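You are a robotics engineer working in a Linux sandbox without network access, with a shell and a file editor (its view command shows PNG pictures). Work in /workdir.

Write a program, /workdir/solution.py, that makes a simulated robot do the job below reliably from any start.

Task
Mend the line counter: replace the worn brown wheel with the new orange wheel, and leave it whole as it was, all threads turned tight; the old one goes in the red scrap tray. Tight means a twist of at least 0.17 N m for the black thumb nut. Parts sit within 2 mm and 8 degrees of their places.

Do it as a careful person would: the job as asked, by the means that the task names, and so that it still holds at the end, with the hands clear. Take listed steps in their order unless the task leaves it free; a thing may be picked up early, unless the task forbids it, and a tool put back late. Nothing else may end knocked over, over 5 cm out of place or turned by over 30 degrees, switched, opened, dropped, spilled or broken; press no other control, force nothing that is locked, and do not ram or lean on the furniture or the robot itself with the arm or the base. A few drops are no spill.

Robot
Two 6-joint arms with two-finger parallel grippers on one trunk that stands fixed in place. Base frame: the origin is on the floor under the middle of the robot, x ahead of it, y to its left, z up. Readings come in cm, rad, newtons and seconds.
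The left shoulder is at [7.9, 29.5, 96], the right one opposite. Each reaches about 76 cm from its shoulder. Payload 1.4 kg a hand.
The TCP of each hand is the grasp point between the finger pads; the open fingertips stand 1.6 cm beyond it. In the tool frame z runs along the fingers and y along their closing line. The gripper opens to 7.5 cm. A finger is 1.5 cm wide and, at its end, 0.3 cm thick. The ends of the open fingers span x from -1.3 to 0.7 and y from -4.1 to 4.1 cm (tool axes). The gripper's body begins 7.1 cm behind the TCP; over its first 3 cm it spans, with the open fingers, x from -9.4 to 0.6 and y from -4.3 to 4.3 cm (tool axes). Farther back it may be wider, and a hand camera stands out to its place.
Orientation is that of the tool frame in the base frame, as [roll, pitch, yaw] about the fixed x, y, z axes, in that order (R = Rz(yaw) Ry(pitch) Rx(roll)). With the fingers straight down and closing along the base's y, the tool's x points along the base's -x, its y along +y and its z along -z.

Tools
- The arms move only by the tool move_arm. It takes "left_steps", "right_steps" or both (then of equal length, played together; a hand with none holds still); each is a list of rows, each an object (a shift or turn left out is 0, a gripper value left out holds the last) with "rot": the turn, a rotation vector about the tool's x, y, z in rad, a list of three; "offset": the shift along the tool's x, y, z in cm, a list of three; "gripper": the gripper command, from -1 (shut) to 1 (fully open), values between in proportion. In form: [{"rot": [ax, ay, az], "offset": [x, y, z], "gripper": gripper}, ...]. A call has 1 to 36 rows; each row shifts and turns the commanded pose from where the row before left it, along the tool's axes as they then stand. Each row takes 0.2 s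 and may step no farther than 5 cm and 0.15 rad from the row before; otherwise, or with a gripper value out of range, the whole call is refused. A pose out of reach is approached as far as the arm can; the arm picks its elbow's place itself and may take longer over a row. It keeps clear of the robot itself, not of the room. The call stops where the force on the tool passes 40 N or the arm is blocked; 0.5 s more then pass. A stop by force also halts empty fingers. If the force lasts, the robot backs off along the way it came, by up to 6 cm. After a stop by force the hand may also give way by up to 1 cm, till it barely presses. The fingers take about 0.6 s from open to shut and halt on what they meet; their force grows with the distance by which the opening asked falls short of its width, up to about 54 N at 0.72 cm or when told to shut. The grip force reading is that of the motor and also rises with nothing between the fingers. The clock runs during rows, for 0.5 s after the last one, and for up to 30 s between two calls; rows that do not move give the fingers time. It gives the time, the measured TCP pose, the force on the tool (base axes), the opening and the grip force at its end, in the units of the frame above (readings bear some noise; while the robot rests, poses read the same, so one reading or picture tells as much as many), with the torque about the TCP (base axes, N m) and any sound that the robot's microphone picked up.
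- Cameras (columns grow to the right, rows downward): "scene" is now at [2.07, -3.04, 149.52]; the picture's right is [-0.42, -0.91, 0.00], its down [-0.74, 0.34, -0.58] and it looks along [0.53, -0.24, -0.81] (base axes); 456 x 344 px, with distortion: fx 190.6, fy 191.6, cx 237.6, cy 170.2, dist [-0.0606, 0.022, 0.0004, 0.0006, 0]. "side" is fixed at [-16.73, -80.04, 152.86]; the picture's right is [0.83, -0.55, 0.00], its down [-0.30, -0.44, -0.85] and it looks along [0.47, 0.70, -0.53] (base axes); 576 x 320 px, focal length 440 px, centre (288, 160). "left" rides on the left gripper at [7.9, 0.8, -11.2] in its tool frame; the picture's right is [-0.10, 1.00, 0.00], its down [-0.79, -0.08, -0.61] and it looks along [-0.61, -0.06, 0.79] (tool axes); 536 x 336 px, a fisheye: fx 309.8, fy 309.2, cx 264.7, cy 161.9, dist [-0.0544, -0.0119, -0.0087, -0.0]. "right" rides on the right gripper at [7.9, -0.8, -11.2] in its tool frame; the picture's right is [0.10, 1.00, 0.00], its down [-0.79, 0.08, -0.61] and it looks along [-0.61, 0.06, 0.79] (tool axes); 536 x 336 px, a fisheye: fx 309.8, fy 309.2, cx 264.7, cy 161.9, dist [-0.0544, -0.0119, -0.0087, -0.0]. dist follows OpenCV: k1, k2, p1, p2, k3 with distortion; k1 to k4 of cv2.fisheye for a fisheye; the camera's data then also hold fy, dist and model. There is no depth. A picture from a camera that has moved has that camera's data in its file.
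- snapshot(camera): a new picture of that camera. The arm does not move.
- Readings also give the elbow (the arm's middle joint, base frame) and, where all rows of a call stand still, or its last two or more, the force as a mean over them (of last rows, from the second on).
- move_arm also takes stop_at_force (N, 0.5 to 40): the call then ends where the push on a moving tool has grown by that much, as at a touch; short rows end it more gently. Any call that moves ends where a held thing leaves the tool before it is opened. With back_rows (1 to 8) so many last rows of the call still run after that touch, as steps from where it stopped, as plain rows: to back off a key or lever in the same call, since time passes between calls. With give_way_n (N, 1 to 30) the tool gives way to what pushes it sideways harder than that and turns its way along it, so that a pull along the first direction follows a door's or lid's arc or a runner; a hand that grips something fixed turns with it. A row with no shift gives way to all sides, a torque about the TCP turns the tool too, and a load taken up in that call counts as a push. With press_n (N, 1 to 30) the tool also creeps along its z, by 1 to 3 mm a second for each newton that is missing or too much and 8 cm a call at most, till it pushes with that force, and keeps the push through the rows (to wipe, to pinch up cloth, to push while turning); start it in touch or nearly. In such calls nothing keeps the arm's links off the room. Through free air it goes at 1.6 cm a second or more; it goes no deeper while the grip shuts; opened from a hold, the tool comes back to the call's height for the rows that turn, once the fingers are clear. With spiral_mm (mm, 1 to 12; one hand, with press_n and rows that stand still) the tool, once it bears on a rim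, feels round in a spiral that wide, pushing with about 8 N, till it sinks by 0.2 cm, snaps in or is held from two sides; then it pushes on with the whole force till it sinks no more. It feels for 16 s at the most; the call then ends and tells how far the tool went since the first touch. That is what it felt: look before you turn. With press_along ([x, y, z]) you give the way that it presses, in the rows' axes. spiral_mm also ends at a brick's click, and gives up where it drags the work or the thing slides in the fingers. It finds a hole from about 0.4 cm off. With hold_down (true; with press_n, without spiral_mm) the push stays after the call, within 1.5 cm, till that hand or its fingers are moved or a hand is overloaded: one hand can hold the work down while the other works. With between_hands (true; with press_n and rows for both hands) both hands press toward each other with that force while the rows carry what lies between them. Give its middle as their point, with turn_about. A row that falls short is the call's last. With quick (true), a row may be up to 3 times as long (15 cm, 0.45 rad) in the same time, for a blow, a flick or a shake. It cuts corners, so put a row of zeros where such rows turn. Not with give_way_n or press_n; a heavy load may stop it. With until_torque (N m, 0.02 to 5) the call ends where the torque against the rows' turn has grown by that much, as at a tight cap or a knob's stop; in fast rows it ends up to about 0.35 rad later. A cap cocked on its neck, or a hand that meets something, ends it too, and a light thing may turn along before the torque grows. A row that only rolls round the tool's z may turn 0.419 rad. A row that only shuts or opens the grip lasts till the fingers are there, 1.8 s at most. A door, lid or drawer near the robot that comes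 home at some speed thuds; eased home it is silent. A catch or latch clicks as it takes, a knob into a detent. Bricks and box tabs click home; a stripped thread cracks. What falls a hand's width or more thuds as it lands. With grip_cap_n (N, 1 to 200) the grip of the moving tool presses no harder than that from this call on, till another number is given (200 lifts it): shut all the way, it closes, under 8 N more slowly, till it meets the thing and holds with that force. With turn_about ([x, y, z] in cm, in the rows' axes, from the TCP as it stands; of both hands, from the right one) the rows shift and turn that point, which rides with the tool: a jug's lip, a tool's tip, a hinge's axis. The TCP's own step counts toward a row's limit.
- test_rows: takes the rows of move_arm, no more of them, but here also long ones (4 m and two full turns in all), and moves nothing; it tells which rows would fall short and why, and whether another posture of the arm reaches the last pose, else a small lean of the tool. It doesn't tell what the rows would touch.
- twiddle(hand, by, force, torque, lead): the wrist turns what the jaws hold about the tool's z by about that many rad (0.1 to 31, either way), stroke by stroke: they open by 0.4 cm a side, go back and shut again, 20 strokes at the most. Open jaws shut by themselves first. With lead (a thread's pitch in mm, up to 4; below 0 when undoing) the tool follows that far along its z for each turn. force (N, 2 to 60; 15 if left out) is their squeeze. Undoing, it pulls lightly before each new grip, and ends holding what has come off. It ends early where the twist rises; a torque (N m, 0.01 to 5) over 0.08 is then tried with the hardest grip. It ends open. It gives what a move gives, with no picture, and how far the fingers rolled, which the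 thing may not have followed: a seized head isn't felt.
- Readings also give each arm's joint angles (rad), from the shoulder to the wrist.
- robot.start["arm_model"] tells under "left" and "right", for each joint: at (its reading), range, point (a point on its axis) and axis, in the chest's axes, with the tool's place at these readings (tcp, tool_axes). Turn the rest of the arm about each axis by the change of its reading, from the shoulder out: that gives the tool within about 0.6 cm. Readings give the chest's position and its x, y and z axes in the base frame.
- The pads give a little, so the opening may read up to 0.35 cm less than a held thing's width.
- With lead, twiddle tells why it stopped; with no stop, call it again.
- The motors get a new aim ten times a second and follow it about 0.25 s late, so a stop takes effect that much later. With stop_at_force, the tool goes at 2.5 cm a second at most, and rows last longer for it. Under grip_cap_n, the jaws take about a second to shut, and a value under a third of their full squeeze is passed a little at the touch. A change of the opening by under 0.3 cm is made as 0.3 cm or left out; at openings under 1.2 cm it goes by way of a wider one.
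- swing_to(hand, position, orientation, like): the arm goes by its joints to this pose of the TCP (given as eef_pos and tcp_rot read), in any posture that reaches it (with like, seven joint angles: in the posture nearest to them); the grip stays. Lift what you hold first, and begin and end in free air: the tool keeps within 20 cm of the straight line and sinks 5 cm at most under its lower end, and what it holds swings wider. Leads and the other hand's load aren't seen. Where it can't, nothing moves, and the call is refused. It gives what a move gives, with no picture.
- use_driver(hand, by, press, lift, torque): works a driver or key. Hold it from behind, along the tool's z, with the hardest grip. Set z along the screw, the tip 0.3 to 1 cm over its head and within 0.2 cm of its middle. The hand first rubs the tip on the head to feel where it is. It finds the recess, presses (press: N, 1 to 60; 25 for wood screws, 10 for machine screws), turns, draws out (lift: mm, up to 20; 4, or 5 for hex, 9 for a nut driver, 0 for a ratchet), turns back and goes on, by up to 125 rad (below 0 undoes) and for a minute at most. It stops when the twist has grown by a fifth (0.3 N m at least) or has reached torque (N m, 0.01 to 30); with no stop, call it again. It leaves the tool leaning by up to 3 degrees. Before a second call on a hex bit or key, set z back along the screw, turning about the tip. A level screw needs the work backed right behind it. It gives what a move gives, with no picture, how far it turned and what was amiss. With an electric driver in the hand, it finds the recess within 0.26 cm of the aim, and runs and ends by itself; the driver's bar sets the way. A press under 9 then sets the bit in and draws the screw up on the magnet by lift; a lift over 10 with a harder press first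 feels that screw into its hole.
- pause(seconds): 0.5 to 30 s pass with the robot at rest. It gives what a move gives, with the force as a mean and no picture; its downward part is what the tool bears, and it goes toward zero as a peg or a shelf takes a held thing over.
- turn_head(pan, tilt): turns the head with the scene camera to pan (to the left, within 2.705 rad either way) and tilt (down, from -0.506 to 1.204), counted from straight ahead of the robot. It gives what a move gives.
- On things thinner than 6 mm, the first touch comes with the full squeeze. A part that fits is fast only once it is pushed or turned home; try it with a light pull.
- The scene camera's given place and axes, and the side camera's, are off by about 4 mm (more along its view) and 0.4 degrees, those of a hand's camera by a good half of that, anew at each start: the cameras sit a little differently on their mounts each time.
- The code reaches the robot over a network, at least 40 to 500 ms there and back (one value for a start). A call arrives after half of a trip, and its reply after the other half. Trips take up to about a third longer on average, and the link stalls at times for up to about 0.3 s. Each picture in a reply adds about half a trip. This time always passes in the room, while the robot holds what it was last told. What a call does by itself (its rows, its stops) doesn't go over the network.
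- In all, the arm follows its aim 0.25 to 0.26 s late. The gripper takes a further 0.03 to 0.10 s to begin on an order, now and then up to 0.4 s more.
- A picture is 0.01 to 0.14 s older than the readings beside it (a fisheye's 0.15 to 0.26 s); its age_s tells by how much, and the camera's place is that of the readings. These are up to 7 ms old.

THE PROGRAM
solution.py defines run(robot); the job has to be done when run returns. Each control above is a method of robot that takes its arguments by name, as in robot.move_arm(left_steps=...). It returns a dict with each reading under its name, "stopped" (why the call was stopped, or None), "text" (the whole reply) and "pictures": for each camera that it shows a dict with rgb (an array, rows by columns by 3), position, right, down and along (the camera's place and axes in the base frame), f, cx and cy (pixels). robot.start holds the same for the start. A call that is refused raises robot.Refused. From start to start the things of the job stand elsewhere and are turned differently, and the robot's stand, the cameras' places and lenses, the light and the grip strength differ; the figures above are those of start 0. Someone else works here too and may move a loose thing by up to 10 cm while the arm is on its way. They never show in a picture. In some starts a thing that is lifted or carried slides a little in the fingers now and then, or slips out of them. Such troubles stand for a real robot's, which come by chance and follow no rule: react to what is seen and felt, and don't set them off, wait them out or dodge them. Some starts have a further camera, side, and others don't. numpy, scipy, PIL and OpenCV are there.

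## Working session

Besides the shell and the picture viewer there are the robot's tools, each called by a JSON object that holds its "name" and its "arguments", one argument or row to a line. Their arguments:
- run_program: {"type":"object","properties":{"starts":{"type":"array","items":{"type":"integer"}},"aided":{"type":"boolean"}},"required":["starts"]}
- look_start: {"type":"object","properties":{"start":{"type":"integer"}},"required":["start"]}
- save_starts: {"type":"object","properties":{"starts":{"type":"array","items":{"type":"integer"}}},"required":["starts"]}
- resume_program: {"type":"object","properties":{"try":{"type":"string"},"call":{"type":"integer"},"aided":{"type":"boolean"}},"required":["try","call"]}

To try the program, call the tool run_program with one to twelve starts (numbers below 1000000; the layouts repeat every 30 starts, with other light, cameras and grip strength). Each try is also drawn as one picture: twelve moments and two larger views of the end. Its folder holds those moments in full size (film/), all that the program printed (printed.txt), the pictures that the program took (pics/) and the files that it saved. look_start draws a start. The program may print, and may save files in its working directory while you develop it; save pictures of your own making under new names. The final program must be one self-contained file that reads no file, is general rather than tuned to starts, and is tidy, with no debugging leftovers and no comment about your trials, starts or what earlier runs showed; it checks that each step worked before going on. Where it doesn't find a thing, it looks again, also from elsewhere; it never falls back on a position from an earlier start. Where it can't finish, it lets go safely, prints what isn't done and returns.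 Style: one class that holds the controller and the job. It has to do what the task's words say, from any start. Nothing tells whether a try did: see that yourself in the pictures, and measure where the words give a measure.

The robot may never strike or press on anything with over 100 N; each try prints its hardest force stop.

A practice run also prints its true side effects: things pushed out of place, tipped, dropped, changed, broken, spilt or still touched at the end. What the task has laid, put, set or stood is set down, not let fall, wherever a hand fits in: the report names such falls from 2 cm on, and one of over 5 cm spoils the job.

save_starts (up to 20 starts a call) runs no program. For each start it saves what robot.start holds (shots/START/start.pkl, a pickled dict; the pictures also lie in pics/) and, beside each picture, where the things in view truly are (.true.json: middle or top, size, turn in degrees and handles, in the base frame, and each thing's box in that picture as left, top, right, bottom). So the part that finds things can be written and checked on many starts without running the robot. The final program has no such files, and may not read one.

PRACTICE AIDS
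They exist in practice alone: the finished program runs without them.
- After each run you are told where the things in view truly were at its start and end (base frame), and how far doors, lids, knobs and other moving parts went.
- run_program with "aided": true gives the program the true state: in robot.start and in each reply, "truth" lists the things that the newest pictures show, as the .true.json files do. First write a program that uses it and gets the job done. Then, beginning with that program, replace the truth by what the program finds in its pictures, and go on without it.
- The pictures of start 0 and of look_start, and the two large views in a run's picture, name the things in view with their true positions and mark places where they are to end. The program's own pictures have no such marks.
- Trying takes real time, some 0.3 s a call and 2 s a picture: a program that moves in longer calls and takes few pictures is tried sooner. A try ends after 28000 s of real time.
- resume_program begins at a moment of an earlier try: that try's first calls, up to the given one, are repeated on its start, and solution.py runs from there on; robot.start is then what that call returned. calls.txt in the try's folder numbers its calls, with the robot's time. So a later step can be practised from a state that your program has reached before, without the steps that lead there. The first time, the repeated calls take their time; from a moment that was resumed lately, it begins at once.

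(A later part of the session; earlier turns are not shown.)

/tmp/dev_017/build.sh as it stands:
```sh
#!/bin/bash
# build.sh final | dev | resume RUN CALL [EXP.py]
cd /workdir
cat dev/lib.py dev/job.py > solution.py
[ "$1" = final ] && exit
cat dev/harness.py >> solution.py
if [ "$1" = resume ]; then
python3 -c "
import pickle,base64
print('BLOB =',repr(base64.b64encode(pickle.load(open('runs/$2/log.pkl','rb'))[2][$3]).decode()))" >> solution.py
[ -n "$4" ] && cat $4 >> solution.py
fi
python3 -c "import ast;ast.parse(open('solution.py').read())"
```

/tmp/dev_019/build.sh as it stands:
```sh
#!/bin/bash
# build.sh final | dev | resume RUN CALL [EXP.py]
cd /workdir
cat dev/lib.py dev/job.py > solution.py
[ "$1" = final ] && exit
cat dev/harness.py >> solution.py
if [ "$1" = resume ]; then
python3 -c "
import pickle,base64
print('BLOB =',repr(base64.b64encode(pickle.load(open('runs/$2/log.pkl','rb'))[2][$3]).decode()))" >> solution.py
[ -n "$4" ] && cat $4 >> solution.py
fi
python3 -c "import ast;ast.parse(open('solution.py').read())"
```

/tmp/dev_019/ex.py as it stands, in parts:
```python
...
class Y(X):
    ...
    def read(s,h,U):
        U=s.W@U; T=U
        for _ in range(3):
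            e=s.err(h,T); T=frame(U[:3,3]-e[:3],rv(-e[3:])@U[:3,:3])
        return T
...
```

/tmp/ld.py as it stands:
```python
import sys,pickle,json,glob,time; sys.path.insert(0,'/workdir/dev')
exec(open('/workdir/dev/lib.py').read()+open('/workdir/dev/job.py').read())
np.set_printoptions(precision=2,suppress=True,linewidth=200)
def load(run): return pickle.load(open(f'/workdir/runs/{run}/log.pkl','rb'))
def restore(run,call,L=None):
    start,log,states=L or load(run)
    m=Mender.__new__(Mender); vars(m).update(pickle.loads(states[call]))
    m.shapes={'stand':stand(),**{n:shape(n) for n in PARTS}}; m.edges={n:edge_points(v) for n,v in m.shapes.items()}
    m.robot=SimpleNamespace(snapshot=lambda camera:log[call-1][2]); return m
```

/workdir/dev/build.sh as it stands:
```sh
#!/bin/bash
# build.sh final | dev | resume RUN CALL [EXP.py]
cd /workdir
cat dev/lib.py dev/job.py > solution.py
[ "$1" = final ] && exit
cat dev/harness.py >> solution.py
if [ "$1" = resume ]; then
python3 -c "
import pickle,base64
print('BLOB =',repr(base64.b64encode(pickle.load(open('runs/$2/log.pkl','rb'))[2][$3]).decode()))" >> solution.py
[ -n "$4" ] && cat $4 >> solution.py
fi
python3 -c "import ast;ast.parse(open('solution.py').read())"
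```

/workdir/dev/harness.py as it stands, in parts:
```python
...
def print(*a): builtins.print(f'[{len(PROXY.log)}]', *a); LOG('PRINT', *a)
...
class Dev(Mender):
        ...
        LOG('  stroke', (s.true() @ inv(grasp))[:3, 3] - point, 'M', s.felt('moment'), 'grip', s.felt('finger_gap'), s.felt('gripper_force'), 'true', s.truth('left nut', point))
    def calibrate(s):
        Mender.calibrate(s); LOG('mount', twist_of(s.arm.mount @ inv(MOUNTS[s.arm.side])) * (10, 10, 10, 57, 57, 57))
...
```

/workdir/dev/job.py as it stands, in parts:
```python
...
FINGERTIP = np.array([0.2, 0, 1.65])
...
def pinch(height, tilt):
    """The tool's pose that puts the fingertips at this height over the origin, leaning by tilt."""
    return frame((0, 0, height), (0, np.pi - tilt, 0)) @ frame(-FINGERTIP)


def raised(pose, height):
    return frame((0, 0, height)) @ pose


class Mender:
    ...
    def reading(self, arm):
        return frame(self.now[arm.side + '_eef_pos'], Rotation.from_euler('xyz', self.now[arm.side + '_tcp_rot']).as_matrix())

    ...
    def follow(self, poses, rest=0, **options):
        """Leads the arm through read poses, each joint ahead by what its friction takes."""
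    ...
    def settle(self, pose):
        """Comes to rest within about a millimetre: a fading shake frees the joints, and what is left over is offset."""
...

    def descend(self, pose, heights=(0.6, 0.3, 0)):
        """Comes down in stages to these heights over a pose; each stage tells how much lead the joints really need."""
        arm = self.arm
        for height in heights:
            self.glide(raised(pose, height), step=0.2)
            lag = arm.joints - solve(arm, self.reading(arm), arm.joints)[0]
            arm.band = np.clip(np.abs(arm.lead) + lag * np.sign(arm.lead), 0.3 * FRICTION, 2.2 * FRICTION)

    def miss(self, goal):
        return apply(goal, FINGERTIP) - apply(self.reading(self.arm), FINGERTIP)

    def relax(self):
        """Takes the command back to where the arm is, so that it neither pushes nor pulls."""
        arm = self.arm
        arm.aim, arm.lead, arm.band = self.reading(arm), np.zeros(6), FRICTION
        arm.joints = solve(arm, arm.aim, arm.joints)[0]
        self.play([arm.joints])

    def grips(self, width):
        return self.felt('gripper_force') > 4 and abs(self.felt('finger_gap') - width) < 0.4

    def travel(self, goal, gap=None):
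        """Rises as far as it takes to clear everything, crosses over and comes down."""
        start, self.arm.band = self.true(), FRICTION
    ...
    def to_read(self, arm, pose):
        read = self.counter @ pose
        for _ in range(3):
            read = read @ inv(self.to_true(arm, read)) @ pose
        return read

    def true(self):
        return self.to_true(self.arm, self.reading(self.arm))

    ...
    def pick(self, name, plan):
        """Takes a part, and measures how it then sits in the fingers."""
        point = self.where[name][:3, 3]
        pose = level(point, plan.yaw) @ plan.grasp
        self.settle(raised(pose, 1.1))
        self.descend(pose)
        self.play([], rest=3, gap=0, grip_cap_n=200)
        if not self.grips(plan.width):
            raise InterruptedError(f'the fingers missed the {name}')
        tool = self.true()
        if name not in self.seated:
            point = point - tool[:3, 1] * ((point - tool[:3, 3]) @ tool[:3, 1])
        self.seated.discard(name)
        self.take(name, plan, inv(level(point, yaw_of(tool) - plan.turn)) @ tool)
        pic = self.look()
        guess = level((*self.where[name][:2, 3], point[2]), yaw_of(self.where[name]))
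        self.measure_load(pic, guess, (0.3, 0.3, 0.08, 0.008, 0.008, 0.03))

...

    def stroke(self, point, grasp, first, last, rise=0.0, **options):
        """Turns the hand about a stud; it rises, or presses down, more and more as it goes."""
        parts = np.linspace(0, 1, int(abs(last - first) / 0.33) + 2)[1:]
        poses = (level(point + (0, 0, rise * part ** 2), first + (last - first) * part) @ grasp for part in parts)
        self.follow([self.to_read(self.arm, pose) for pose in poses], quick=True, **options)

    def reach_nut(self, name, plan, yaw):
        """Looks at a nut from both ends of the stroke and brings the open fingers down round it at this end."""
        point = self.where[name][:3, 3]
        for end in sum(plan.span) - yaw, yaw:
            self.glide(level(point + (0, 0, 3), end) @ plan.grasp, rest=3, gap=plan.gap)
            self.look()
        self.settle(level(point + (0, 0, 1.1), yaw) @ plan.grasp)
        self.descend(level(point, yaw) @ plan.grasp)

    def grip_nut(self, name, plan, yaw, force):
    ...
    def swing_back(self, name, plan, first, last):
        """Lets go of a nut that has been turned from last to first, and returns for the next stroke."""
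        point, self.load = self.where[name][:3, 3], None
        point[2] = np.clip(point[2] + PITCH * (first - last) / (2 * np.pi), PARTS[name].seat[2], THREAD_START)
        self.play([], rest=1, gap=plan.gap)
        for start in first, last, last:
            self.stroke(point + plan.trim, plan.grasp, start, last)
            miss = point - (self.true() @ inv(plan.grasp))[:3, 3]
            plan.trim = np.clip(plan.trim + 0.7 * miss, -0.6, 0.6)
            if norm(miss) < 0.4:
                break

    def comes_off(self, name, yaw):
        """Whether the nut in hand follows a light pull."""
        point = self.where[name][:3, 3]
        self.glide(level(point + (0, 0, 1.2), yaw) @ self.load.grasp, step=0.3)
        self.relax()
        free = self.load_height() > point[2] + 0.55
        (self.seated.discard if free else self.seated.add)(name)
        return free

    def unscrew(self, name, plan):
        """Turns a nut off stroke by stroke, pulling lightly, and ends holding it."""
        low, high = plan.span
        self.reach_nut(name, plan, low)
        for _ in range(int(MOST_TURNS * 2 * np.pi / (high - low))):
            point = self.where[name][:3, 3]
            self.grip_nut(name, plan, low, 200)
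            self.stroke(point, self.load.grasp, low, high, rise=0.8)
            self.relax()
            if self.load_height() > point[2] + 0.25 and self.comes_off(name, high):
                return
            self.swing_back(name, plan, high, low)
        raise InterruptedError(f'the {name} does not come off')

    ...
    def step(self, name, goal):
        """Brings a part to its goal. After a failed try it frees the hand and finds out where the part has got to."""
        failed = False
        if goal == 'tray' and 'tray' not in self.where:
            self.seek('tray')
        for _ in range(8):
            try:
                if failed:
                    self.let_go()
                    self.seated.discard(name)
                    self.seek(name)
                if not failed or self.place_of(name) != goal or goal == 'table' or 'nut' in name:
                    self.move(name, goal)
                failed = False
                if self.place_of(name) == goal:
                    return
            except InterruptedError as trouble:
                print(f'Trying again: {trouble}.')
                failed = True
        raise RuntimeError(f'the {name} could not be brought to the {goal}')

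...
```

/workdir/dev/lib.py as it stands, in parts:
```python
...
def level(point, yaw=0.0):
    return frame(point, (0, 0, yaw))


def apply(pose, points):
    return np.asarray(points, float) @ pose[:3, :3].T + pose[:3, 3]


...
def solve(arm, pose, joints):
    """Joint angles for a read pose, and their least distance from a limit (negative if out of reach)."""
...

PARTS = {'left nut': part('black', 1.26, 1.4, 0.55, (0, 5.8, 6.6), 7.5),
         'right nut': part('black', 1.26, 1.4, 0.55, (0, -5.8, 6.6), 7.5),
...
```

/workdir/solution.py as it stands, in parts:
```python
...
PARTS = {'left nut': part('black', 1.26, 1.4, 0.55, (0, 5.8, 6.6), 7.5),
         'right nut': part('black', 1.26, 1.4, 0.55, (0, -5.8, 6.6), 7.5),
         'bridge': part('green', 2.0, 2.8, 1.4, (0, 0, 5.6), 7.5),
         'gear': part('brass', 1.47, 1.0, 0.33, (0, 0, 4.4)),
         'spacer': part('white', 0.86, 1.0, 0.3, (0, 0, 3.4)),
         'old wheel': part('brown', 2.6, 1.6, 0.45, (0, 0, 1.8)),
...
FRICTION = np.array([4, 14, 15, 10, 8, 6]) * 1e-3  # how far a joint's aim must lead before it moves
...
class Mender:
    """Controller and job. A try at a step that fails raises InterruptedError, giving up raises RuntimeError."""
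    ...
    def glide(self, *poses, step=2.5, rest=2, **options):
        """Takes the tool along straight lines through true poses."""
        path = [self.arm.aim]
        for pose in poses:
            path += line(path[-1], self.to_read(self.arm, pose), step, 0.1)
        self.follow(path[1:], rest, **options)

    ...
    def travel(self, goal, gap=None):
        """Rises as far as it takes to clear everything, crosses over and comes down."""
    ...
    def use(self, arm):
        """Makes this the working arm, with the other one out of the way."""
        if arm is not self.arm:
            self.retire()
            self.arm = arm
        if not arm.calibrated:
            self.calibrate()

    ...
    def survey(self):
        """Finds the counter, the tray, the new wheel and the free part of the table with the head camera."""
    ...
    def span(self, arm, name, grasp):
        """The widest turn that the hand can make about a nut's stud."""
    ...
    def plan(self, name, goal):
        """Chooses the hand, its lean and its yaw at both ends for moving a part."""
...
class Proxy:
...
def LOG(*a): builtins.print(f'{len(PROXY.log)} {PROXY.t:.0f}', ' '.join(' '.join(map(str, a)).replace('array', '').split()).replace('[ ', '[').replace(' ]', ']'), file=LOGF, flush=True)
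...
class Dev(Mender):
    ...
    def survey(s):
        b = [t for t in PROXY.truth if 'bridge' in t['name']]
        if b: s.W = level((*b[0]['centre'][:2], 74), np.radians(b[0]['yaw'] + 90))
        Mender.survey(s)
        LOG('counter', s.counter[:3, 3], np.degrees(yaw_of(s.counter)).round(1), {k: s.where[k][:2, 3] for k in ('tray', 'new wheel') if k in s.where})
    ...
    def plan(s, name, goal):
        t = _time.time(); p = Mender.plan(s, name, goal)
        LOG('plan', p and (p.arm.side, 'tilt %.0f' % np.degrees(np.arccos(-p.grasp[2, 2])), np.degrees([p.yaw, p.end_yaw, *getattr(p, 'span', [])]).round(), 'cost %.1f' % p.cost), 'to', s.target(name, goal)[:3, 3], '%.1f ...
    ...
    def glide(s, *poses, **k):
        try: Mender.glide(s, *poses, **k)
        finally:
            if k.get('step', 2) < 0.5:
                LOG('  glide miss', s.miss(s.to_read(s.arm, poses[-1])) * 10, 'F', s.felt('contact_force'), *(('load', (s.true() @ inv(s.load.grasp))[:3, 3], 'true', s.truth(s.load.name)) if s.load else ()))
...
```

```bash
cd /workdir && cat > /tmp/a4.py <<'EOF'
# replay a stretch of a run offline with the recorded replies, and show aim / lead / reading per call
exec(open('/tmp/ld.py').read())
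np.set_printoptions(precision=0,suppress=True,linewidth=200)
run,k,name=sys.argv[1],int(sys.argv[2]),sys.argv[3]; yaw,tilt=np.radians([float(a) for a in sys.argv[4:6]])
L=load(run); start,log,states=L; m=restore(run,k,L); arm=m.arm; i=[k]
def mv(**a):
    i[0]+=1; r=log[i[0]-1][2]; m.now=r
    q=np.array(r[arm.side+'_joint angles'])[arm.real]; qr=solve(arm,m.reading(arm),q)[0]; qc=solve(arm,arm.command,q)[0]
    global q0
    if i[0]==k+1: q0=arm.joints.copy()
    print(i[0],'aim',(arm.joints-q0)*1e3,'lead',arm.lead*1e3,'cmd',(qc-q0)*1e3,'read',(qr-q0)*1e3,'miss',(m.miss(arm.aim)*10).round(1).tolist(), len(a[arm.side+'_steps'])==len(log[i[0]-1][1][arm.side+'_steps']))
    return r
m.robot=SimpleNamespace(move_arm=mv)
pose=level(m.where[name][:3,3],yaw)@pinch(0.55,tilt)
m.settle(raised(pose,1.1)); m.descend(pose)
EOF
python3 /tmp/a4.py 020_start13 120 "right nut" -100.27 25; python3 /tmp/a4.py 020_start13 137 "right nut" -100.27 25; grep look runs/020_start3/dbg.txt | awk '$1<101' | tail -1 | cut -c1-20; python3 /tmp/a4.py 020_start3 97 "right nut" -100.27 20;  python3 /tmp/a4.py 020_start11 115 "right nut" -100.27 20
```

```text
121 aim [0. 0. 0. 0. 0. 0.] lead [  4. -14.  15. -10.  -8.   6.] cmd [  6.  -2. -23.  16.  -8.   8.] read [  5.  30. -55.  40.   1.   2.] miss [1.4, 2.1, 1.1] True
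122 aim [0. 0. 0. 0. 0. 0.] lead [0. 0. 0. 0. 0. 0.] cmd [  2.  13. -40.  27.   0.   2.] read [  2.  19. -44.  29.   3.   1.] miss [-0.8, 1.0, -1.4] True
123 aim [0. 0. 0. 0. 0. 0.] lead [0. 0. 0. 0. 0. 0.] cmd [  1.   6. -23.  17.   0.   1.] read [  1.  15. -33.  26.   5.  -0.] miss [-0.1, -0.4, -0.7] True
124 aim [ -0.   2.  16. -18.   0.  -0.] lead [ -1.  14.  15. -10.   1.  -1.] cmd [  1.  21.  11. -14.   1.   1.] read [ 1. 18. 13. -9.  4. -1.] miss [3.2, -1.7, 7.4] True
125 aim [ -0.   4.  25. -29.   0.  -0.] lead [ -1.   4.  18. -18.   2.  -1.] cmd [  1.  13.  24. -33.   2.   1.] read [  1.  17.  20. -24.   5.  -0.] miss [1.4, -1.4, 5.8] True
126 aim [ -0.   5.  34. -39.   0.  -0.] lead [ -1.   4.  23. -22.   2.  -1.] cmd [  0.  14.  38. -47.   3.   1.] read [  1.  19.  32. -39.   6.   1.] miss [1.4, -1.1, 6.5] True
138 aim [0. 0. 0. 0. 0. 0.] lead [  4.  14.  15. -10.  -8.   6.] cmd [ 5. 20. -6.  5. -8.  8.] read [  7.  20. -15.   8.  -0.  11.] miss [3.4, 2.6, 6.4] True
139 aim [0. 0. 0. 0. 0. 0.] lead [0. 0. 0. 0. 0. 0.] cmd [  2.   7. -23.  16.   0.   2.] read [  4.  17. -25.  19.   2.   3.] miss [1.8, 1.2, 2.3] True
140 aim [0. 0. 0. 0. 0. 0.] lead [0. 0. 0. 0. 0. 0.] cmd [ -1.  13. -41.  29.  -0.  -1.] read [  0.  18. -43.  34.   5.  -1.] miss [-0.6, -0.7, -2.0] True
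141 aim [0. 0. 0. 0. 0. 0.] lead [0. 0. 0. 0. 0. 0.] cmd [  0.  11. -33.  21.   0.   0.] read [  1.  16. -31.  24.   3.   1.] miss [0.3, -0.3, 0.4] True
142 aim [ -0.   2.  16. -18.   0.  -0.] lead [ -0.  14.  15. -10.   1.  -0.] cmd [-0. 27. -4. -5.  1. -0.] read [  1.  22. -12.   6.   3.   1.] miss [1.4, -0.8, 3.2] True
143 aim [ -0.   4.  25. -28.   0.  -0.] lead [ -1.   4.  33. -22.   2.  -0.] cmd [ -0.  18.  25. -28.   2.  -0.] read [  1.  27.  15. -21.   4.   1.] miss [2.6, -1.2, 9.6] True
144 aim [ -0.   5.  34. -39.   0.  -0.] lead [ -1.   4.  33. -22.   2.  -0.] cmd [ -1.  20.  34. -39.   3.  -0.] read [  1.  28.  27. -34.   4.   1.] miss [2.6, -1.5, 10.1] True
97 177 look good 0.9
98 aim [0. 0. 0. 0. 0. 0.] lead [  4.  14.  15. -10.  -8.   6.] cmd [  3.  22. -11.   9.  -8.   5.] read [  1.   8. -12.  12.   0.   1.] miss [1.1, 0.0, 1.0] True
99 aim [0. 0. 0. 0. 0. 0.] lead [0. 0. 0. 0. 0. 0.] cmd [ -1.   9. -28.  20.  -0.  -1.] read [  2.   8. -30.  25.   4.  -8.] miss [-0.6, 0.8, -3.8] True
100 aim [0. 0. 0. 0. 0. 0.] lead [0. 0. 0. 0. 0. 0.] cmd [ -2.   5. -10.   6.  -0.  -2.] read [ 1.  7. -7.  8.  4. -9.] miss [0.4, -0.6, 1.9] True
101 aim [0. 0. 0. 0. 0. 0.] lead [0. 0. 0. 0. 0. 0.] cmd [ -1.   8. -20.  13.  -0.  -1.] read [  1.   8. -12.  11.   4.  -5.] miss [0.2, -0.4, 0.8] True
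102 aim [  0.   3.  14. -17.   0.   0.] lead [  1.  14.  15. -10.   4.   0.] cmd [ -0.  25.   6. -11.   4.  -1.] read [ 1.  9.  3. -7.  5. -5.] miss [-0.2, -0.5, 0.2] True
103 aim [  0.   5.  23. -27.   0.   0.] lead [  1.   8.  26. -20.   2.   1.] cmd [  0.  21.  26. -32.   3.  -0.] read [  2.   9.  22. -25.   5.  -4.] miss [0.9, -0.7, 2.1] True
104 aim [  0.   7.  31. -38.   0.   0.] lead [  1.   4.  26. -22.   2.   1.] cmd [  0.  19.  34. -44.   3.   0.] read [  2.  11.  43. -45.   4.  -6.] miss [1.6, -1.2, 5.4] True
116 aim [0. 0. 0. 0. 0. 0.] lead [  4.  14. -15.  10.   8.   6.] cmd [  3.  33. -64.  40.   8.   5.] read [-28. -39.  90. -68. -83. -18.] miss [-0.1, 1.0, 1.8] False
117 aim [0. 0. 0. 0. 0. 0.] lead [0. 0. 0. 0. 0. 0.] cmd [ -1.  18. -48.  30.  -0.  -1.] read [-29. -41.  85. -70. -83. -17.] miss [-2.2, 2.0, -0.3] True
118 aim [0. 0. 0. 0. 0. 0.] lead [0. 0. 0. 0. 0. 0.] cmd [ -2.   0. -12.  12.  -0.  -2.] read [-31. -48. 100. -75. -82. -20.] miss [-1.2, 0.3, 0.2] True
119 aim [  0.   2.  16. -18.   0.  -0.] lead [  0.  14.  15. -10.   1.  -0.] cmd [ -1.   8.  34. -23.   1.  -1.] read [ -30.  -43.  127. -103.  -82.  -19.] miss [-0.1, -0.2, 4.2] True
120 aim [  0.   4.  25. -28.   0.  -0.] lead [ 0. 31.  4. -3.  2. -1.] cmd [ -1.  26.  33. -27.   2.  -2.] read [ -29.  -43.  137. -118.  -81.  -20.] miss [-0.7, 0.8, 3.7] True
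121 aim [  0.   6.  33. -39.   0.  -0.] lead [ 0. 31.  4. -3.  4. -1.] cmd [ -1.  28.  43. -38.   4.  -2.] read [ -30.  -41.  154. -130.  -83.  -21.] miss [0.9, -0.7, 6.2] True
```

```bash
cd /workdir && cp -r dev /tmp/dev_020
cat > /tmp/exp_desc.py <<'EOF'

def run(robot):
    global PROXY
    PROXY = Proxy(robot); m = Mender(PROXY); m.survey()
    def desc(pose, v):
        arm = m.arm; out = []
        heights = (0.8, 0.55, 0.35, 0.17, 0) if v == 'E' else (0.6, 0.3, 0)
        lag0 = (arm.joints - solve(arm, m.reading(arm), arm.joints)[0]) * (v != 'A')
        arm.band = FRICTION * (0.65 if v in 'CE' else 1)
        for height in heights:
            m.glide(raised(pose, height), step=0.2)
            lag = arm.joints - solve(arm, m.reading(arm), arm.joints)[0] - lag0
            arm.band = np.clip(np.abs(arm.lead) + lag * np.sign(arm.lead), (0.3 if v == 'A' else 0) * FRICTION, 2.2 * FRICTION)
            out.append(m.miss(arm.aim) * 10)
        return out
    jobs = []
    for name, end in ('left nut', 0), ('right nut', 1), ('right nut', 0), ('gear', None):
        p = m.plan(name, 'table'); yaw = 0 if end is None else p.span[end]
        jobs.append((name, p.arm, level(PARTS[name].seat + (0, 0, 4 + 2 * (end is None)), yaw) @ p.grasp))
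    for name, arm, pose in jobs:
        arm.calibrated = True; m.use(arm); m.travel(raised(pose, 2), gap=4)
        for v in 'ABCEECBA':
            m.glide(raised(pose, 2.5), rest=0); m.settle(raised(pose, 1.1)); s0 = m.miss(arm.aim) * 10
            out = desc(pose, v); LOG('TRIAL', v, name.replace(' ', '_'), '%.2f' % arm.joints[2], *['%.1f' % x for x in np.r_[s0, out[0], out[-1]]])
EOF
dev/build.sh dev && cat /tmp/exp_desc.py >> solution.py && python3 -c "import ast;ast.parse(open('/workdir/solution.py').read())"
```

```text
(no output)
```

{"name": "run_program", "arguments": {
  "starts": [13,3,11,1,14,6,9,28,2,17],
  "aided": true
}}

```text
start 13: the program ran to its end; ended at 468 s after 265 calls; force stops 0; side effects: none; picture: runs/021_start13/film.png
truly, at the start (base frame, cm): new orange wheel middle [44.1, 25.3, 74.8], turned -27.0 degrees; brass counter gear middle [51.5, 9.5, 78.9], turned -90.0 degrees; dial bridge middle [51.5, 9.5, 81.0], turned -90.0 degrees; black thumb nut middle [51.5, 15.3, 81.3], turned -90.0 degrees; black thumb nut middle [51.5, 3.7, 81.3], turned -90.0 degrees; worn brown wheel middle [51.5, 9.5, 76.6], turned -90.0 degrees; scrap tray top [47.8, -8.3, 74.4], turned 108.0 degrees; red scrap tray middle [47.8, -8.3, 75.5], turned 108.0 degrees
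truly, at the end (base frame, cm): new orange wheel middle [44.1, 25.3, 74.8], turned -27.0 degrees; brass counter gear middle [51.5, 9.5, 78.9], turned -90.0 degrees; dial bridge middle [51.5, 9.5, 81.0], turned -90.0 degrees; black thumb nut middle [51.5, 15.3, 81.3], turned -90.0 degrees; black thumb nut middle [51.5, 3.7, 81.3], turned -90.0 degrees; worn brown wheel middle [51.5, 9.5, 76.6], turned -90.0 degrees; scrap tray top [47.8, -8.3, 74.4], turned 108.0 degrees; leaflet middle [71.5, 3.5, 87.3], turned -87.0 degrees; red scrap tray middle [47.8, -8.3, 75.5], turned 108.0 degrees; green t-shirt middle [59.9, -48.5, 74.2], its own corners (two of the hem, then the upper outer ends) [[33.9, -66.8, 74.2], [33.9, -30.3, 74.3], [72.6, -21.1, 74.3], [72.6, -76.0, 74.3]], the middle of its top edge [82.3, -48.5, 74.2], 100% lying open

start 3: the program ran to its end; ended at 436 s after 245 calls; force stops 0; side effects: none; picture: runs/021_start3/film.png
truly, at the start (base frame, cm): new orange wheel middle [37.8, 15.2, 74.8], turned -96.0 degrees; dial bridge middle [46.5, 4.5, 81.0], turned -90.0 degrees; black thumb nut middle [46.5, 10.3, 81.3], turned -90.0 degrees; black thumb nut middle [46.5, -1.3, 81.3], turned -90.0 degrees; worn brown wheel middle [46.5, 4.5, 76.6], turned -90.0 degrees; scrap tray top [39.4, -10.8, 74.4], turned -98.0 degrees; red scrap tray middle [39.4, -10.8, 75.5], turned -98.0 degrees; leaflet middle [65.6, 3.0, 87.3], turned -75.0 degrees
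truly, at the end (base frame, cm): new orange wheel middle [37.8, 15.2, 74.8], turned -96.0 degrees; brass counter gear middle [46.5, 4.5, 78.9], turned -90.0 degrees; dial bridge middle [46.5, 4.5, 81.0], turned -90.0 degrees; black thumb nut middle [46.5, 10.3, 81.3], turned -90.0 degrees; black thumb nut middle [46.5, -1.3, 81.3], turned -90.0 degrees; worn brown wheel middle [46.5, 4.5, 76.6], turned -90.0 degrees; scrap tray top [39.4, -10.8, 74.4], turned -98.0 degrees; leaflet middle [65.6, 3.0, 87.3], turned -75.0 degrees; red scrap tray middle [39.4, -10.8, 75.5], turned -98.0 degrees; green t-shirt middle [54.9, -53.5, 74.2], its own corners (two of the hem, then the upper outer ends) [[28.9, -71.8, 74.2], [28.9, -35.3, 74.3], [67.6, -26.1, 74.3], [67.6, -81.0, 74.3]], the middle of its top edge [77.3, -53.5, 74.2], 100% lying open

start 11: the program ran to its end; ended at 441 s after 251 calls; force stops 0; side effects: none; picture: runs/021_start11/film.png
truly, at the start (base frame, cm): new orange wheel middle [48.5, 24.0, 74.8], turned -101.0 degrees; brass counter gear middle [46.5, 4.5, 78.9], turned -90.0 degrees; dial bridge middle [46.5, 4.5, 81.0], turned -90.0 degrees; black thumb nut middle [46.5, 10.3, 81.3], turned -90.0 degrees; black thumb nut middle [46.5, -1.3, 81.3], turned -90.0 degrees; worn brown wheel middle [46.5, 4.5, 76.6], turned -90.0 degrees; scrap tray top [42.2, -13.7, 74.4], turned -105.0 degrees; red scrap tray middle [42.2, -13.7, 75.5], turned -105.0 degrees; leaflet middle [65.5, -3.2, 87.3], turned -88.0 degrees
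truly, at the end (base frame, cm): new orange wheel middle [48.5, 24.0, 74.8], turned -101.0 degrees; brass counter gear middle [46.5, 4.5, 78.9], turned -90.0 degrees; dial bridge middle [46.5, 4.5, 81.0], turned -90.0 degrees; black thumb nut middle [46.5, 10.3, 81.3], turned -90.0 degrees; black thumb nut middle [46.5, -1.3, 81.3], turned -90.0 degrees; worn brown wheel middle [46.5, 4.5, 76.6], turned -90.0 degrees; scrap tray top [42.2, -13.7, 74.4], turned -105.0 degrees; leaflet middle [65.5, -3.2, 87.3], turned -88.0 degrees; red scrap tray middle [42.2, -13.7, 75.5], turned -105.0 degrees; green t-shirt middle [54.9, -53.5, 74.2], its own corners (two of the hem, then the upper outer ends) [[28.9, -71.7, 74.2], [28.9, -35.3, 74.3], [67.6, -26.0, 74.3], [67.6, -81.0, 74.3]], the middle of its top edge [77.3, -53.5, 74.2], 100% lying open

start 1: the program ran to its end; ended at 559 s after 268 calls; force stops 0; side effects: none; picture: runs/021_start1/film.png
truly, at the start (base frame, cm): new orange wheel middle [41.1, 19.4, 74.8], turned 95.0 degrees; dial bridge middle [46.5, -0.5, 81.0], turned -90.0 degrees; black thumb nut middle [46.5, 5.3, 81.3], turned -90.0 degrees; black thumb nut middle [46.5, -6.3, 81.3], turned -90.0 degrees; worn brown wheel middle [46.5, -0.5, 76.6], turned -90.0 degrees; scrap tray top [42.2, -18.7, 74.4], turned -18.0 degrees; red scrap tray middle [42.2, -18.7, 75.5], turned -18.0 degrees; leaflet middle [70.3, -5.3, 87.3], turned -91.0 degrees
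truly, at the end (base frame, cm): new orange wheel middle [41.1, 19.4, 74.8], turned 95.0 degrees; brass counter gear middle [46.5, -0.5, 78.9], turned -90.0 degrees; dial bridge middle [46.5, -0.5, 81.0], turned -90.0 degrees; black thumb nut middle [46.5, 5.3, 81.3], turned -90.0 degrees; black thumb nut middle [46.5, -6.3, 81.3], turned -90.0 degrees; worn brown wheel middle [46.5, -0.5, 76.6], turned -90.0 degrees; scrap tray top [42.2, -18.7, 74.4], turned -18.0 degrees; red scrap tray middle [42.2, -18.7, 75.5], turned -18.0 degrees; leaflet middle [70.3, -5.3, 87.3], turned -91.0 degrees

start 14: the program ran to its end; ended at 471 s after 241 calls; force stops 0; side effects: none; picture: runs/021_start14/film.png
truly, at the start (base frame, cm): new orange wheel middle [41.8, 19.6, 74.8], turned 150.0 degrees; brass counter gear middle [51.5, 4.5, 78.9], turned -90.0 degrees; dial bridge middle [51.5, 4.5, 81.0], turned -90.0 degrees; black thumb nut middle [51.5, 10.3, 81.3], turned -90.0 degrees; black thumb nut middle [51.5, -1.3, 81.3], turned -90.0 degrees; worn brown wheel middle [51.5, 4.5, 76.6], turned -90.0 degrees; scrap tray top [49.6, -13.2, 74.4], turned 178.0 degrees; red scrap tray middle [49.6, -13.2, 75.5], turned 178.0 degrees
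truly, at the end (base frame, cm): new orange wheel middle [41.8, 19.6, 74.8], turned 150.0 degrees; brass counter gear middle [51.5, 4.5, 78.9], turned -90.0 degrees; dial bridge middle [51.5, 4.5, 81.0], turned -90.0 degrees; black thumb nut middle [51.5, 10.3, 81.3], turned -90.0 degrees; black thumb nut middle [51.5, -1.3, 81.3], turned -90.0 degrees; worn brown wheel middle [51.5, 4.5, 76.6], turned -90.0 degrees; scrap tray top [49.6, -13.2, 74.4], turned 178.0 degrees; red scrap tray middle [49.6, -13.2, 75.5], turned 178.0 degrees; leaflet middle [75.6, 6.2, 87.3], turned -92.0 degrees

start 6: the program ran to its end; ended at 512 s after 253 calls; force stops 0; side effects: none; picture: runs/021_start6/film.png
truly, at the start (base frame, cm): new orange wheel middle [33.1, 10.8, 74.8], turned 26.0 degrees; brass counter gear middle [47.4, 4.2, 78.9], turned -45.0 degrees; dial bridge middle [47.4, 4.2, 81.0], turned -45.0 degrees; black thumb nut middle [43.3, 8.3, 81.3], turned -45.0 degrees; black thumb nut middle [51.5, 0.1, 81.3], turned -45.0 degrees; worn brown wheel middle [47.4, 4.2, 76.6], turned -45.0 degrees; scrap tray top [62.6, -9.0, 74.4], turned -142.0 degrees; leaflet middle [62.4, 18.5, 87.3], turned -44.0 degrees; red scrap tray middle [62.6, -9.0, 75.5], turned -142.0 degrees
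truly, at the end (base frame, cm): new orange wheel middle [33.1, 10.8, 74.8], turned 26.0 degrees; brass counter gear middle [47.4, 4.2, 78.9], turned -45.0 degrees; dial bridge middle [47.4, 4.2, 81.0], turned -45.0 degrees; black thumb nut middle [43.3, 8.3, 81.3], turned -45.0 degrees; black thumb nut middle [51.5, 0.1, 81.3], turned -45.0 degrees; worn brown wheel middle [47.4, 4.2, 76.6], turned -45.0 degrees; scrap tray top [62.6, -9.0, 74.4], turned -142.0 degrees; leaflet middle [62.4, 18.5, 87.3], turned -44.0 degrees; red scrap tray middle [62.6, -9.0, 75.5], turned -142.0 degrees

start 9: the program ran to its end; ended at 403 s after 234 calls; force stops 0; side effects: none; picture: runs/021_start9/film.png
truly, at the start (base frame, cm): new orange wheel middle [44.9, 4.4, 74.8], turned 79.0 degrees; dial bridge middle [46.5, -10.5, 81.0], turned -90.0 degrees; black thumb nut middle [46.5, -4.7, 81.3], turned -90.0 degrees; black thumb nut middle [46.5, -16.3, 81.3], turned -90.0 degrees; worn brown wheel middle [46.5, -10.5, 76.6], turned -90.0 degrees; scrap tray top [41.0, -31.0, 74.4], turned -72.0 degrees; red scrap tray middle [41.0, -31.0, 75.5], turned -72.0 degrees; leaflet middle [67.9, -17.3, 87.3], turned -97.0 degrees
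truly, at the end (base frame, cm): new orange wheel middle [44.9, 4.4, 74.8], turned 79.0 degrees; brass counter gear middle [46.5, -10.5, 78.9], turned -90.0 degrees; dial bridge middle [46.5, -10.5, 81.0], turned -90.0 degrees; black thumb nut middle [46.5, -4.7, 81.3], turned -90.0 degrees; black thumb nut middle [46.5, -16.3, 81.3], turned -90.0 degrees; worn brown wheel middle [46.5, -10.5, 76.6], turned -90.0 degrees; scrap tray top [41.0, -31.0, 74.4], turned -72.0 degrees; leaflet middle [67.9, -17.3, 87.3], turned -97.0 degrees; red scrap tray middle [41.0, -31.0, 75.5], turned -72.0 degrees

start 28: the program ran to its end; ended at 452 s after 264 calls; force stops 0; side effects: none; picture: runs/021_start28/film.png
truly, at the start (base frame, cm): new orange wheel middle [47.6, 5.6, 74.8], turned 44.0 degrees; brass counter gear middle [51.5, -10.5, 78.9], turned -90.0 degrees; dial bridge middle [51.5, -10.5, 81.0], turned -90.0 degrees; black thumb nut middle [51.5, -4.7, 81.3], turned -90.0 degrees; black thumb nut middle [51.5, -16.3, 81.3], turned -90.0 degrees; worn brown wheel middle [51.5, -10.5, 76.6], turned -90.0 degrees; scrap tray top [44.0, -28.7, 74.4], turned -77.0 degrees; red scrap tray middle [44.0, -28.7, 75.5], turned -77.0 degrees; leaflet middle [74.1, -13.5, 87.3], turned -91.0 degrees
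truly, at the end (base frame, cm): new orange wheel middle [47.6, 5.6, 74.8], turned 44.0 degrees; brass counter gear middle [51.5, -10.5, 78.9], turned -90.0 degrees; dial bridge middle [51.5, -10.5, 81.0], turned -90.0 degrees; black thumb nut middle [51.5, -4.7, 81.3], turned -90.0 degrees; black thumb nut middle [51.5, -16.3, 81.3], turned -90.0 degrees; worn brown wheel middle [51.5, -10.5, 76.6], turned -90.0 degrees; scrap tray top [44.0, -28.7, 74.4], turned -77.0 degrees; red scrap tray middle [44.0, -28.7, 75.5], turned -77.0 degrees; leaflet middle [74.1, -13.5, 87.3], turned -91.0 degrees

start 2: the program ran to its end; ended at 396 s after 232 calls; force stops 0; side effects: none; picture: runs/021_start2/film.png
truly, at the start (base frame, cm): new orange wheel middle [55.8, 5.1, 74.8], turned 122.0 degrees; brass counter gear middle [46.5, 9.5, 78.9], turned -90.0 degrees; dial bridge middle [46.5, 9.5, 81.0], turned -90.0 degrees; black thumb nut middle [46.5, 15.3, 81.3], turned -90.0 degrees; black thumb nut middle [46.5, 3.7, 81.3], turned -90.0 degrees; worn brown wheel middle [46.5, 9.5, 76.6], turned -90.0 degrees; scrap tray top [47.1, -10.5, 74.4], turned 65.0 degrees; red scrap tray middle [47.1, -10.5, 75.5], turned 65.0 degrees
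truly, at the end (base frame, cm): new orange wheel middle [55.8, 5.1, 74.8], turned 122.0 degrees; brass counter gear middle [46.5, 9.5, 78.9], turned -90.0 degrees; dial bridge middle [46.5, 9.5, 81.0], turned -90.0 degrees; black thumb nut middle [46.5, 15.3, 81.3], turned -90.0 degrees; black thumb nut middle [46.5, 3.7, 81.3], turned -90.0 degrees; worn brown wheel middle [46.5, 9.5, 76.6], turned -90.0 degrees; scrap tray top [47.1, -10.5, 74.4], turned 65.0 degrees; red scrap tray middle [47.1, -10.5, 75.5], turned 65.0 degrees; leaflet middle [72.6, 10.1, 87.3], turned -91.0 degrees; green t-shirt middle [54.9, -48.5, 74.2], its own corners (two of the hem, then the upper outer ends) [[28.9, -66.8, 74.2], [28.9, -30.3, 74.3], [67.6, -21.1, 74.3], [67.6, -76.0, 74.3]], the middle of its top edge [77.3, -48.5, 74.2], 100% lying open

start 17: the program ran to its end; ended at 578 s after 264 calls; force stops 0; side effects: none; picture: runs/021_start17/film.png
truly, at the start (base frame, cm): new orange wheel middle [55.2, 3.7, 74.8], turned 106.0 degrees; brass counter gear middle [46.5, -0.5, 78.9], turned -90.0 degrees; dial bridge middle [46.5, -0.5, 81.0], turned -90.0 degrees; black thumb nut middle [46.5, 5.3, 81.3], turned -90.0 degrees; black thumb nut middle [46.5, -6.3, 81.3], turned -90.0 degrees; worn brown wheel middle [46.5, -0.5, 76.6], turned -90.0 degrees; scrap tray top [38.8, -17.1, 74.4], turned -98.0 degrees; red scrap tray middle [38.8, -17.1, 75.5], turned -98.0 degrees
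truly, at the end (base frame, cm): new orange wheel middle [55.2, 3.7, 74.8], turned 106.0 degrees; brass counter gear middle [46.5, -0.5, 78.9], turned -90.0 degrees; dial bridge middle [46.5, -0.5, 81.0], turned -90.0 degrees; black thumb nut middle [46.5, 5.3, 81.3], turned -90.0 degrees; black thumb nut middle [46.5, -6.3, 81.3], turned -90.0 degrees; worn brown wheel middle [46.5, -0.5, 76.6], turned -90.0 degrees; scrap tray top [38.8, -17.1, 74.4], turned -98.0 degrees; red scrap tray middle [38.8, -17.1, 75.5], turned -98.0 degrees; leaflet middle [70.9, -0.2, 87.3], turned -89.0 degrees
```

```bash
cd /workdir; cat > /tmp/a5.py <<'EOF'
import glob,sys,numpy as np
np.set_printoptions(precision=1,suppress=True,linewidth=200)
R=[l.split()[3:] for f in glob.glob(f'/workdir/runs/{sys.argv[1]}_start*/dbg.txt') for l in open(f) if 'TRIAL' in l]
for grp,sel in (('nut',lambda r:'nut' in r[1]),('gear',lambda r:'gear' in r[1]),('elbow<.85',lambda r:float(r[2])<.85)):
  for v in sorted({r[0] for r in R}):
    A=np.array([r[3:] for r in R if r[0]==v and sel(r)],float); e=A[:,-3:]
    print(grp,v,len(A),'settle sd',A[:,:3].std(0),'stage1 mean',A[:,3:6].mean(0),'sd',A[:,3:6].std(0),'END mean',e.mean(0),'sd',e.std(0),'z range',e[:,2].min(),e[:,2].max(),'xy>2: %.2f'%(np.hypot(e[:,0],e[:,1])>2).mean(), 'z>3: %.2f'%(e[:,2]>3).mean())
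EOF
python3 /tmp/a5.py 021
```

```text
nut A 60 settle sd [1.  0.7 1.7] stage1 mean [0.9 0.2 1.6] sd [1.1 0.7 2.2] END mean [0.8 0.2 0.7] sd [1.4 0.8 3.4] z range -9.8 8.4 xy>2: 0.25 z>3: 0.27
nut B 60 settle sd [0.9 0.6 1.6] stage1 mean [0.7 0.3 1.1] sd [1.3 0.8 2.7] END mean [ 0.  -0.  -0.1] sd [1.3 0.8 2.2] z range -6.4 4.8 xy>2: 0.15 z>3: 0.07
nut C 60 settle sd [1.1 0.7 1.5] stage1 mean [ 0.1 -0.  -0.3] sd [1.3 0.7 3.2] END mean [0.4 0.1 0.4] sd [1.2 0.8 2.4] z range -5.5 7.0 xy>2: 0.18 z>3: 0.12
nut E 60 settle sd [1.1 0.6 1.4] stage1 mean [ 0.1  0.1 -0.3] sd [1.4 0.7 2.9] END mean [0.4 0.2 0.7] sd [1.5 0.8 2.1] z range -4.2 5.8 xy>2: 0.18 z>3: 0.12
gear A 20 settle sd [0.8 0.6 1.5] stage1 mean [ 1.  -0.4  1.8] sd [0.8 0.9 2.2] END mean [ 0.9 -0.5  2. ] sd [1.4 0.9 3.2] z range -1.8 9.0 xy>2: 0.35 z>3: 0.30
gear B 20 settle sd [0.5 0.4 1.1] stage1 mean [ 0.8 -0.2  1.2] sd [0.8 0.5 2.4] END mean [ 0.4 -0.2  0.8] sd [0.7 0.6 2.5] z range -5.4 6.5 xy>2: 0.00 z>3: 0.15
gear C 20 settle sd [0.4 0.5 0.6] stage1 mean [ 0.4  0.2 -0.5] sd [0.7 0.5 2.1] END mean [ 0.2  0.1 -0. ] sd [0.9 0.7 1.3] z range -2.6 2.8 xy>2: 0.05 z>3: 0.00
gear E 20 settle sd [0.5 0.5 1. ] stage1 mean [-0.1 -0.2 -0.3] sd [0.9 0.7 2.2] END mean [ 0.4 -0.   0.3] sd [0.9 0.6 1.9] z range -3.3 4.7 xy>2: 0.05 z>3: 0.10
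elbow<.85 A 28 settle sd [0.9 0.7 2. ] stage1 mean [0.8 0.3 1. ] sd [1.1 0.6 2.5] END mean [ 0.3  0.2 -1.5] sd [1.2 0.6 2.5] z range -9.8 2.8 xy>2: 0.14 z>3: 0.00
elbow<.85 B 28 settle sd [1.  0.6 2.1] stage1 mean [0.6 0.5 0.1] sd [1.5 0.8 2.2] END mean [ 0.2 -0.1 -0.5] sd [1.4 0.9 2.6] z range -6.4 3.8 xy>2: 0.14 z>3: 0.07
elbow<.85 C 28 settle sd [1.4 0.9 1.8] stage1 mean [-0.1 -0.1 -1.2] sd [1.5 0.9 3.9] END mean [0.5 0.2 0.7] sd [1.4 0.9 2.6] z range -4.7 7.0 xy>2: 0.25 z>3: 0.14
elbow<.85 E 28 settle sd [1.3 0.7 1.6] stage1 mean [ 0.1  0.1 -1.1] sd [1.8 0.9 3.9] END mean [0.7 0.1 0.7] sd [1.4 0.9 2.2] z range -3.6 5.8 xy>2: 0.25 z>3: 0.14
```

```bash
cd /workdir
cat > /tmp/ed.py <<'EOF'
class E:
    def __init__(s,p): s.p=p; s.s=open(p).read()
    def rep(s,a,b,n=1):
        assert s.s.count(a)==n,(a,s.s.count(a)); s.s=s.s.replace(a,b)
    def between(s,a,b,new):
        i=s.s.index(a); j=s.s.index(b,i); s.s=s.s[:i]+new+s.s[j:]
    def save(s): open(s.p,'w').write(s.s)
J=E('/workdir/dev/job.py'); L=E('/workdir/dev/lib.py'); H=E('/workdir/dev/harness.py')
def save(): J.save(); L.save(); H.save()
EOF
python3 - <<'EOF'
exec(open('/tmp/ed.py').read())
J.between("    def descend(self","    def miss(",'''    def descend(self, pose, heights=(0.6, 0.3, 0)):
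        """Comes down in stages to these heights over a pose; each stage tells how much lead the joints really need."""
        def lag():
            return arm.joints - solve(arm, self.reading(arm), arm.joints)[0]

        arm = self.arm
        settled, arm.band = lag(), 0.9 * FRICTION
        for height in heights:
            self.glide(raised(pose, height), step=0.2)
            arm.band = np.clip(np.abs(arm.lead) + (lag() - settled) * np.sign(arm.lead), 0.05 * FRICTION, 2.2 * FRICTION)

    def close_in(self, pose):
        """Lowers the open fingers round a part; where they come to rest badly, they go up and come down again."""
        for _ in range(4):
            self.settle(raised(pose, 1.1))
            self.descend(pose)
            if self.arrived(pose):
                break

    def arrived(self, pose):
        return norm((apply(pose, FINGERTIP) - apply(self.true(), FINGERTIP)) * (0.6, 0.6, 1)) < 0.32

''')
J.rep("""        pose = level(point, plan.yaw) @ plan.grasp
        self.settle(raised(pose, 1.1))
        self.descend(pose)
""","""        self.close_in(level(point, plan.yaw) @ plan.grasp)
""")
J.rep("""        self.settle(level(point + (0, 0, 1.1), yaw) @ plan.grasp)
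        self.descend(level(point, yaw) @ plan.grasp)
""","""        self.close_in(level(point, yaw) @ plan.grasp)
""")
J.between("    def stroke(self","    def reach_nut(",'''    def stroke(self, point, grasp, first, last, lift=(0, 0)):
        """Turns the hand about a stud; lift lists the heights that it passes through on the way."""
        parts = np.linspace(0, 1, int(abs(last - first) / 0.33) + 2)[1:]
        heights = np.interp(parts, np.linspace(0, 1, len(lift)), lift)
        poses = (level(point + (0, 0, height), first + (last - first) * part) @ grasp for part, height in zip(parts, heights))
        self.follow([self.to_read(self.arm, pose) for pose in poses], quick=True)

''')
J.between("        for start in first, last, last:","    def comes_off(",'''        self.stroke(point + plan.trim, plan.grasp, first, last, lift=(0, 0.9, 0.9, 0.9, 0))
        plan.trim = np.clip(plan.trim + 0.6 * (point - (self.true() @ inv(plan.grasp))[:3, 3]), -0.6, 0.6)
        if not self.arrived(level(point, last) @ plan.grasp):
            self.close_in(level(point, last) @ plan.grasp)

''')
J.rep("low, high, rise=0.8)","low, high, lift=(0, 0.2, 0.8))")
J.rep("for _ in range(8):\n            try:","for _ in range(10):\n            try:")
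L.rep("1.26, 1.4, 0.55,","1.26, 1.4, 0.6,",2)
H.rep("""    def calibrate(s):""","""    def arrived(s, pose):
        a = Mender.arrived(s, pose); LOG('  arrived', a, (apply(s.true(), FINGERTIP) - apply(pose, FINGERTIP)) * 10); return a
    def calibrate(s):""")
save()
EOF
grep -n "def settle" -A18 dev/job.py | head -24
```

```text
124:    def settle(self, pose):
125-        """Comes to rest within about a millimetre: a fading shake frees the joints, and what is left over is offset."""
126-        arm = self.arm
127-        goal, arm.band = self.to_read(arm, pose), FRICTION
128-        if norm((goal - arm.aim)[:3, 3]) > 0.8:
129-            self.glide(pose, step=1.5, rest=0)
130-        elif norm(self.miss(goal)) < 0.08:
131-            return
132-        arm.joints, arm.aim, arm.lead = solve(arm, goal, arm.joints)[0], goal, np.zeros(6)
133-        for _ in range(4):
134-            shake = np.linspace(1.8, 0.6, 8) * (1, -1, 1, -1, 1, -1, 1, -1)
135-            self.play([arm.joints + DITHER * size for size in (*shake, 0)], rest=1)
136-            miss = self.miss(goal)
137-            arm.bias += 0.7 * np.clip(miss, -0.6, 0.6)
138-            if norm(miss * (1, 1, 0.5)) < 0.12:
139-                break
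140-
141-    def descend(self, pose, heights=(0.6, 0.3, 0)):
142-        """Comes down in stages to these heights over a pose; each stage tells how much lead the joints really need."""
```

```bash
cd /workdir && dev/build.sh dev
```

```text
(no output)
```

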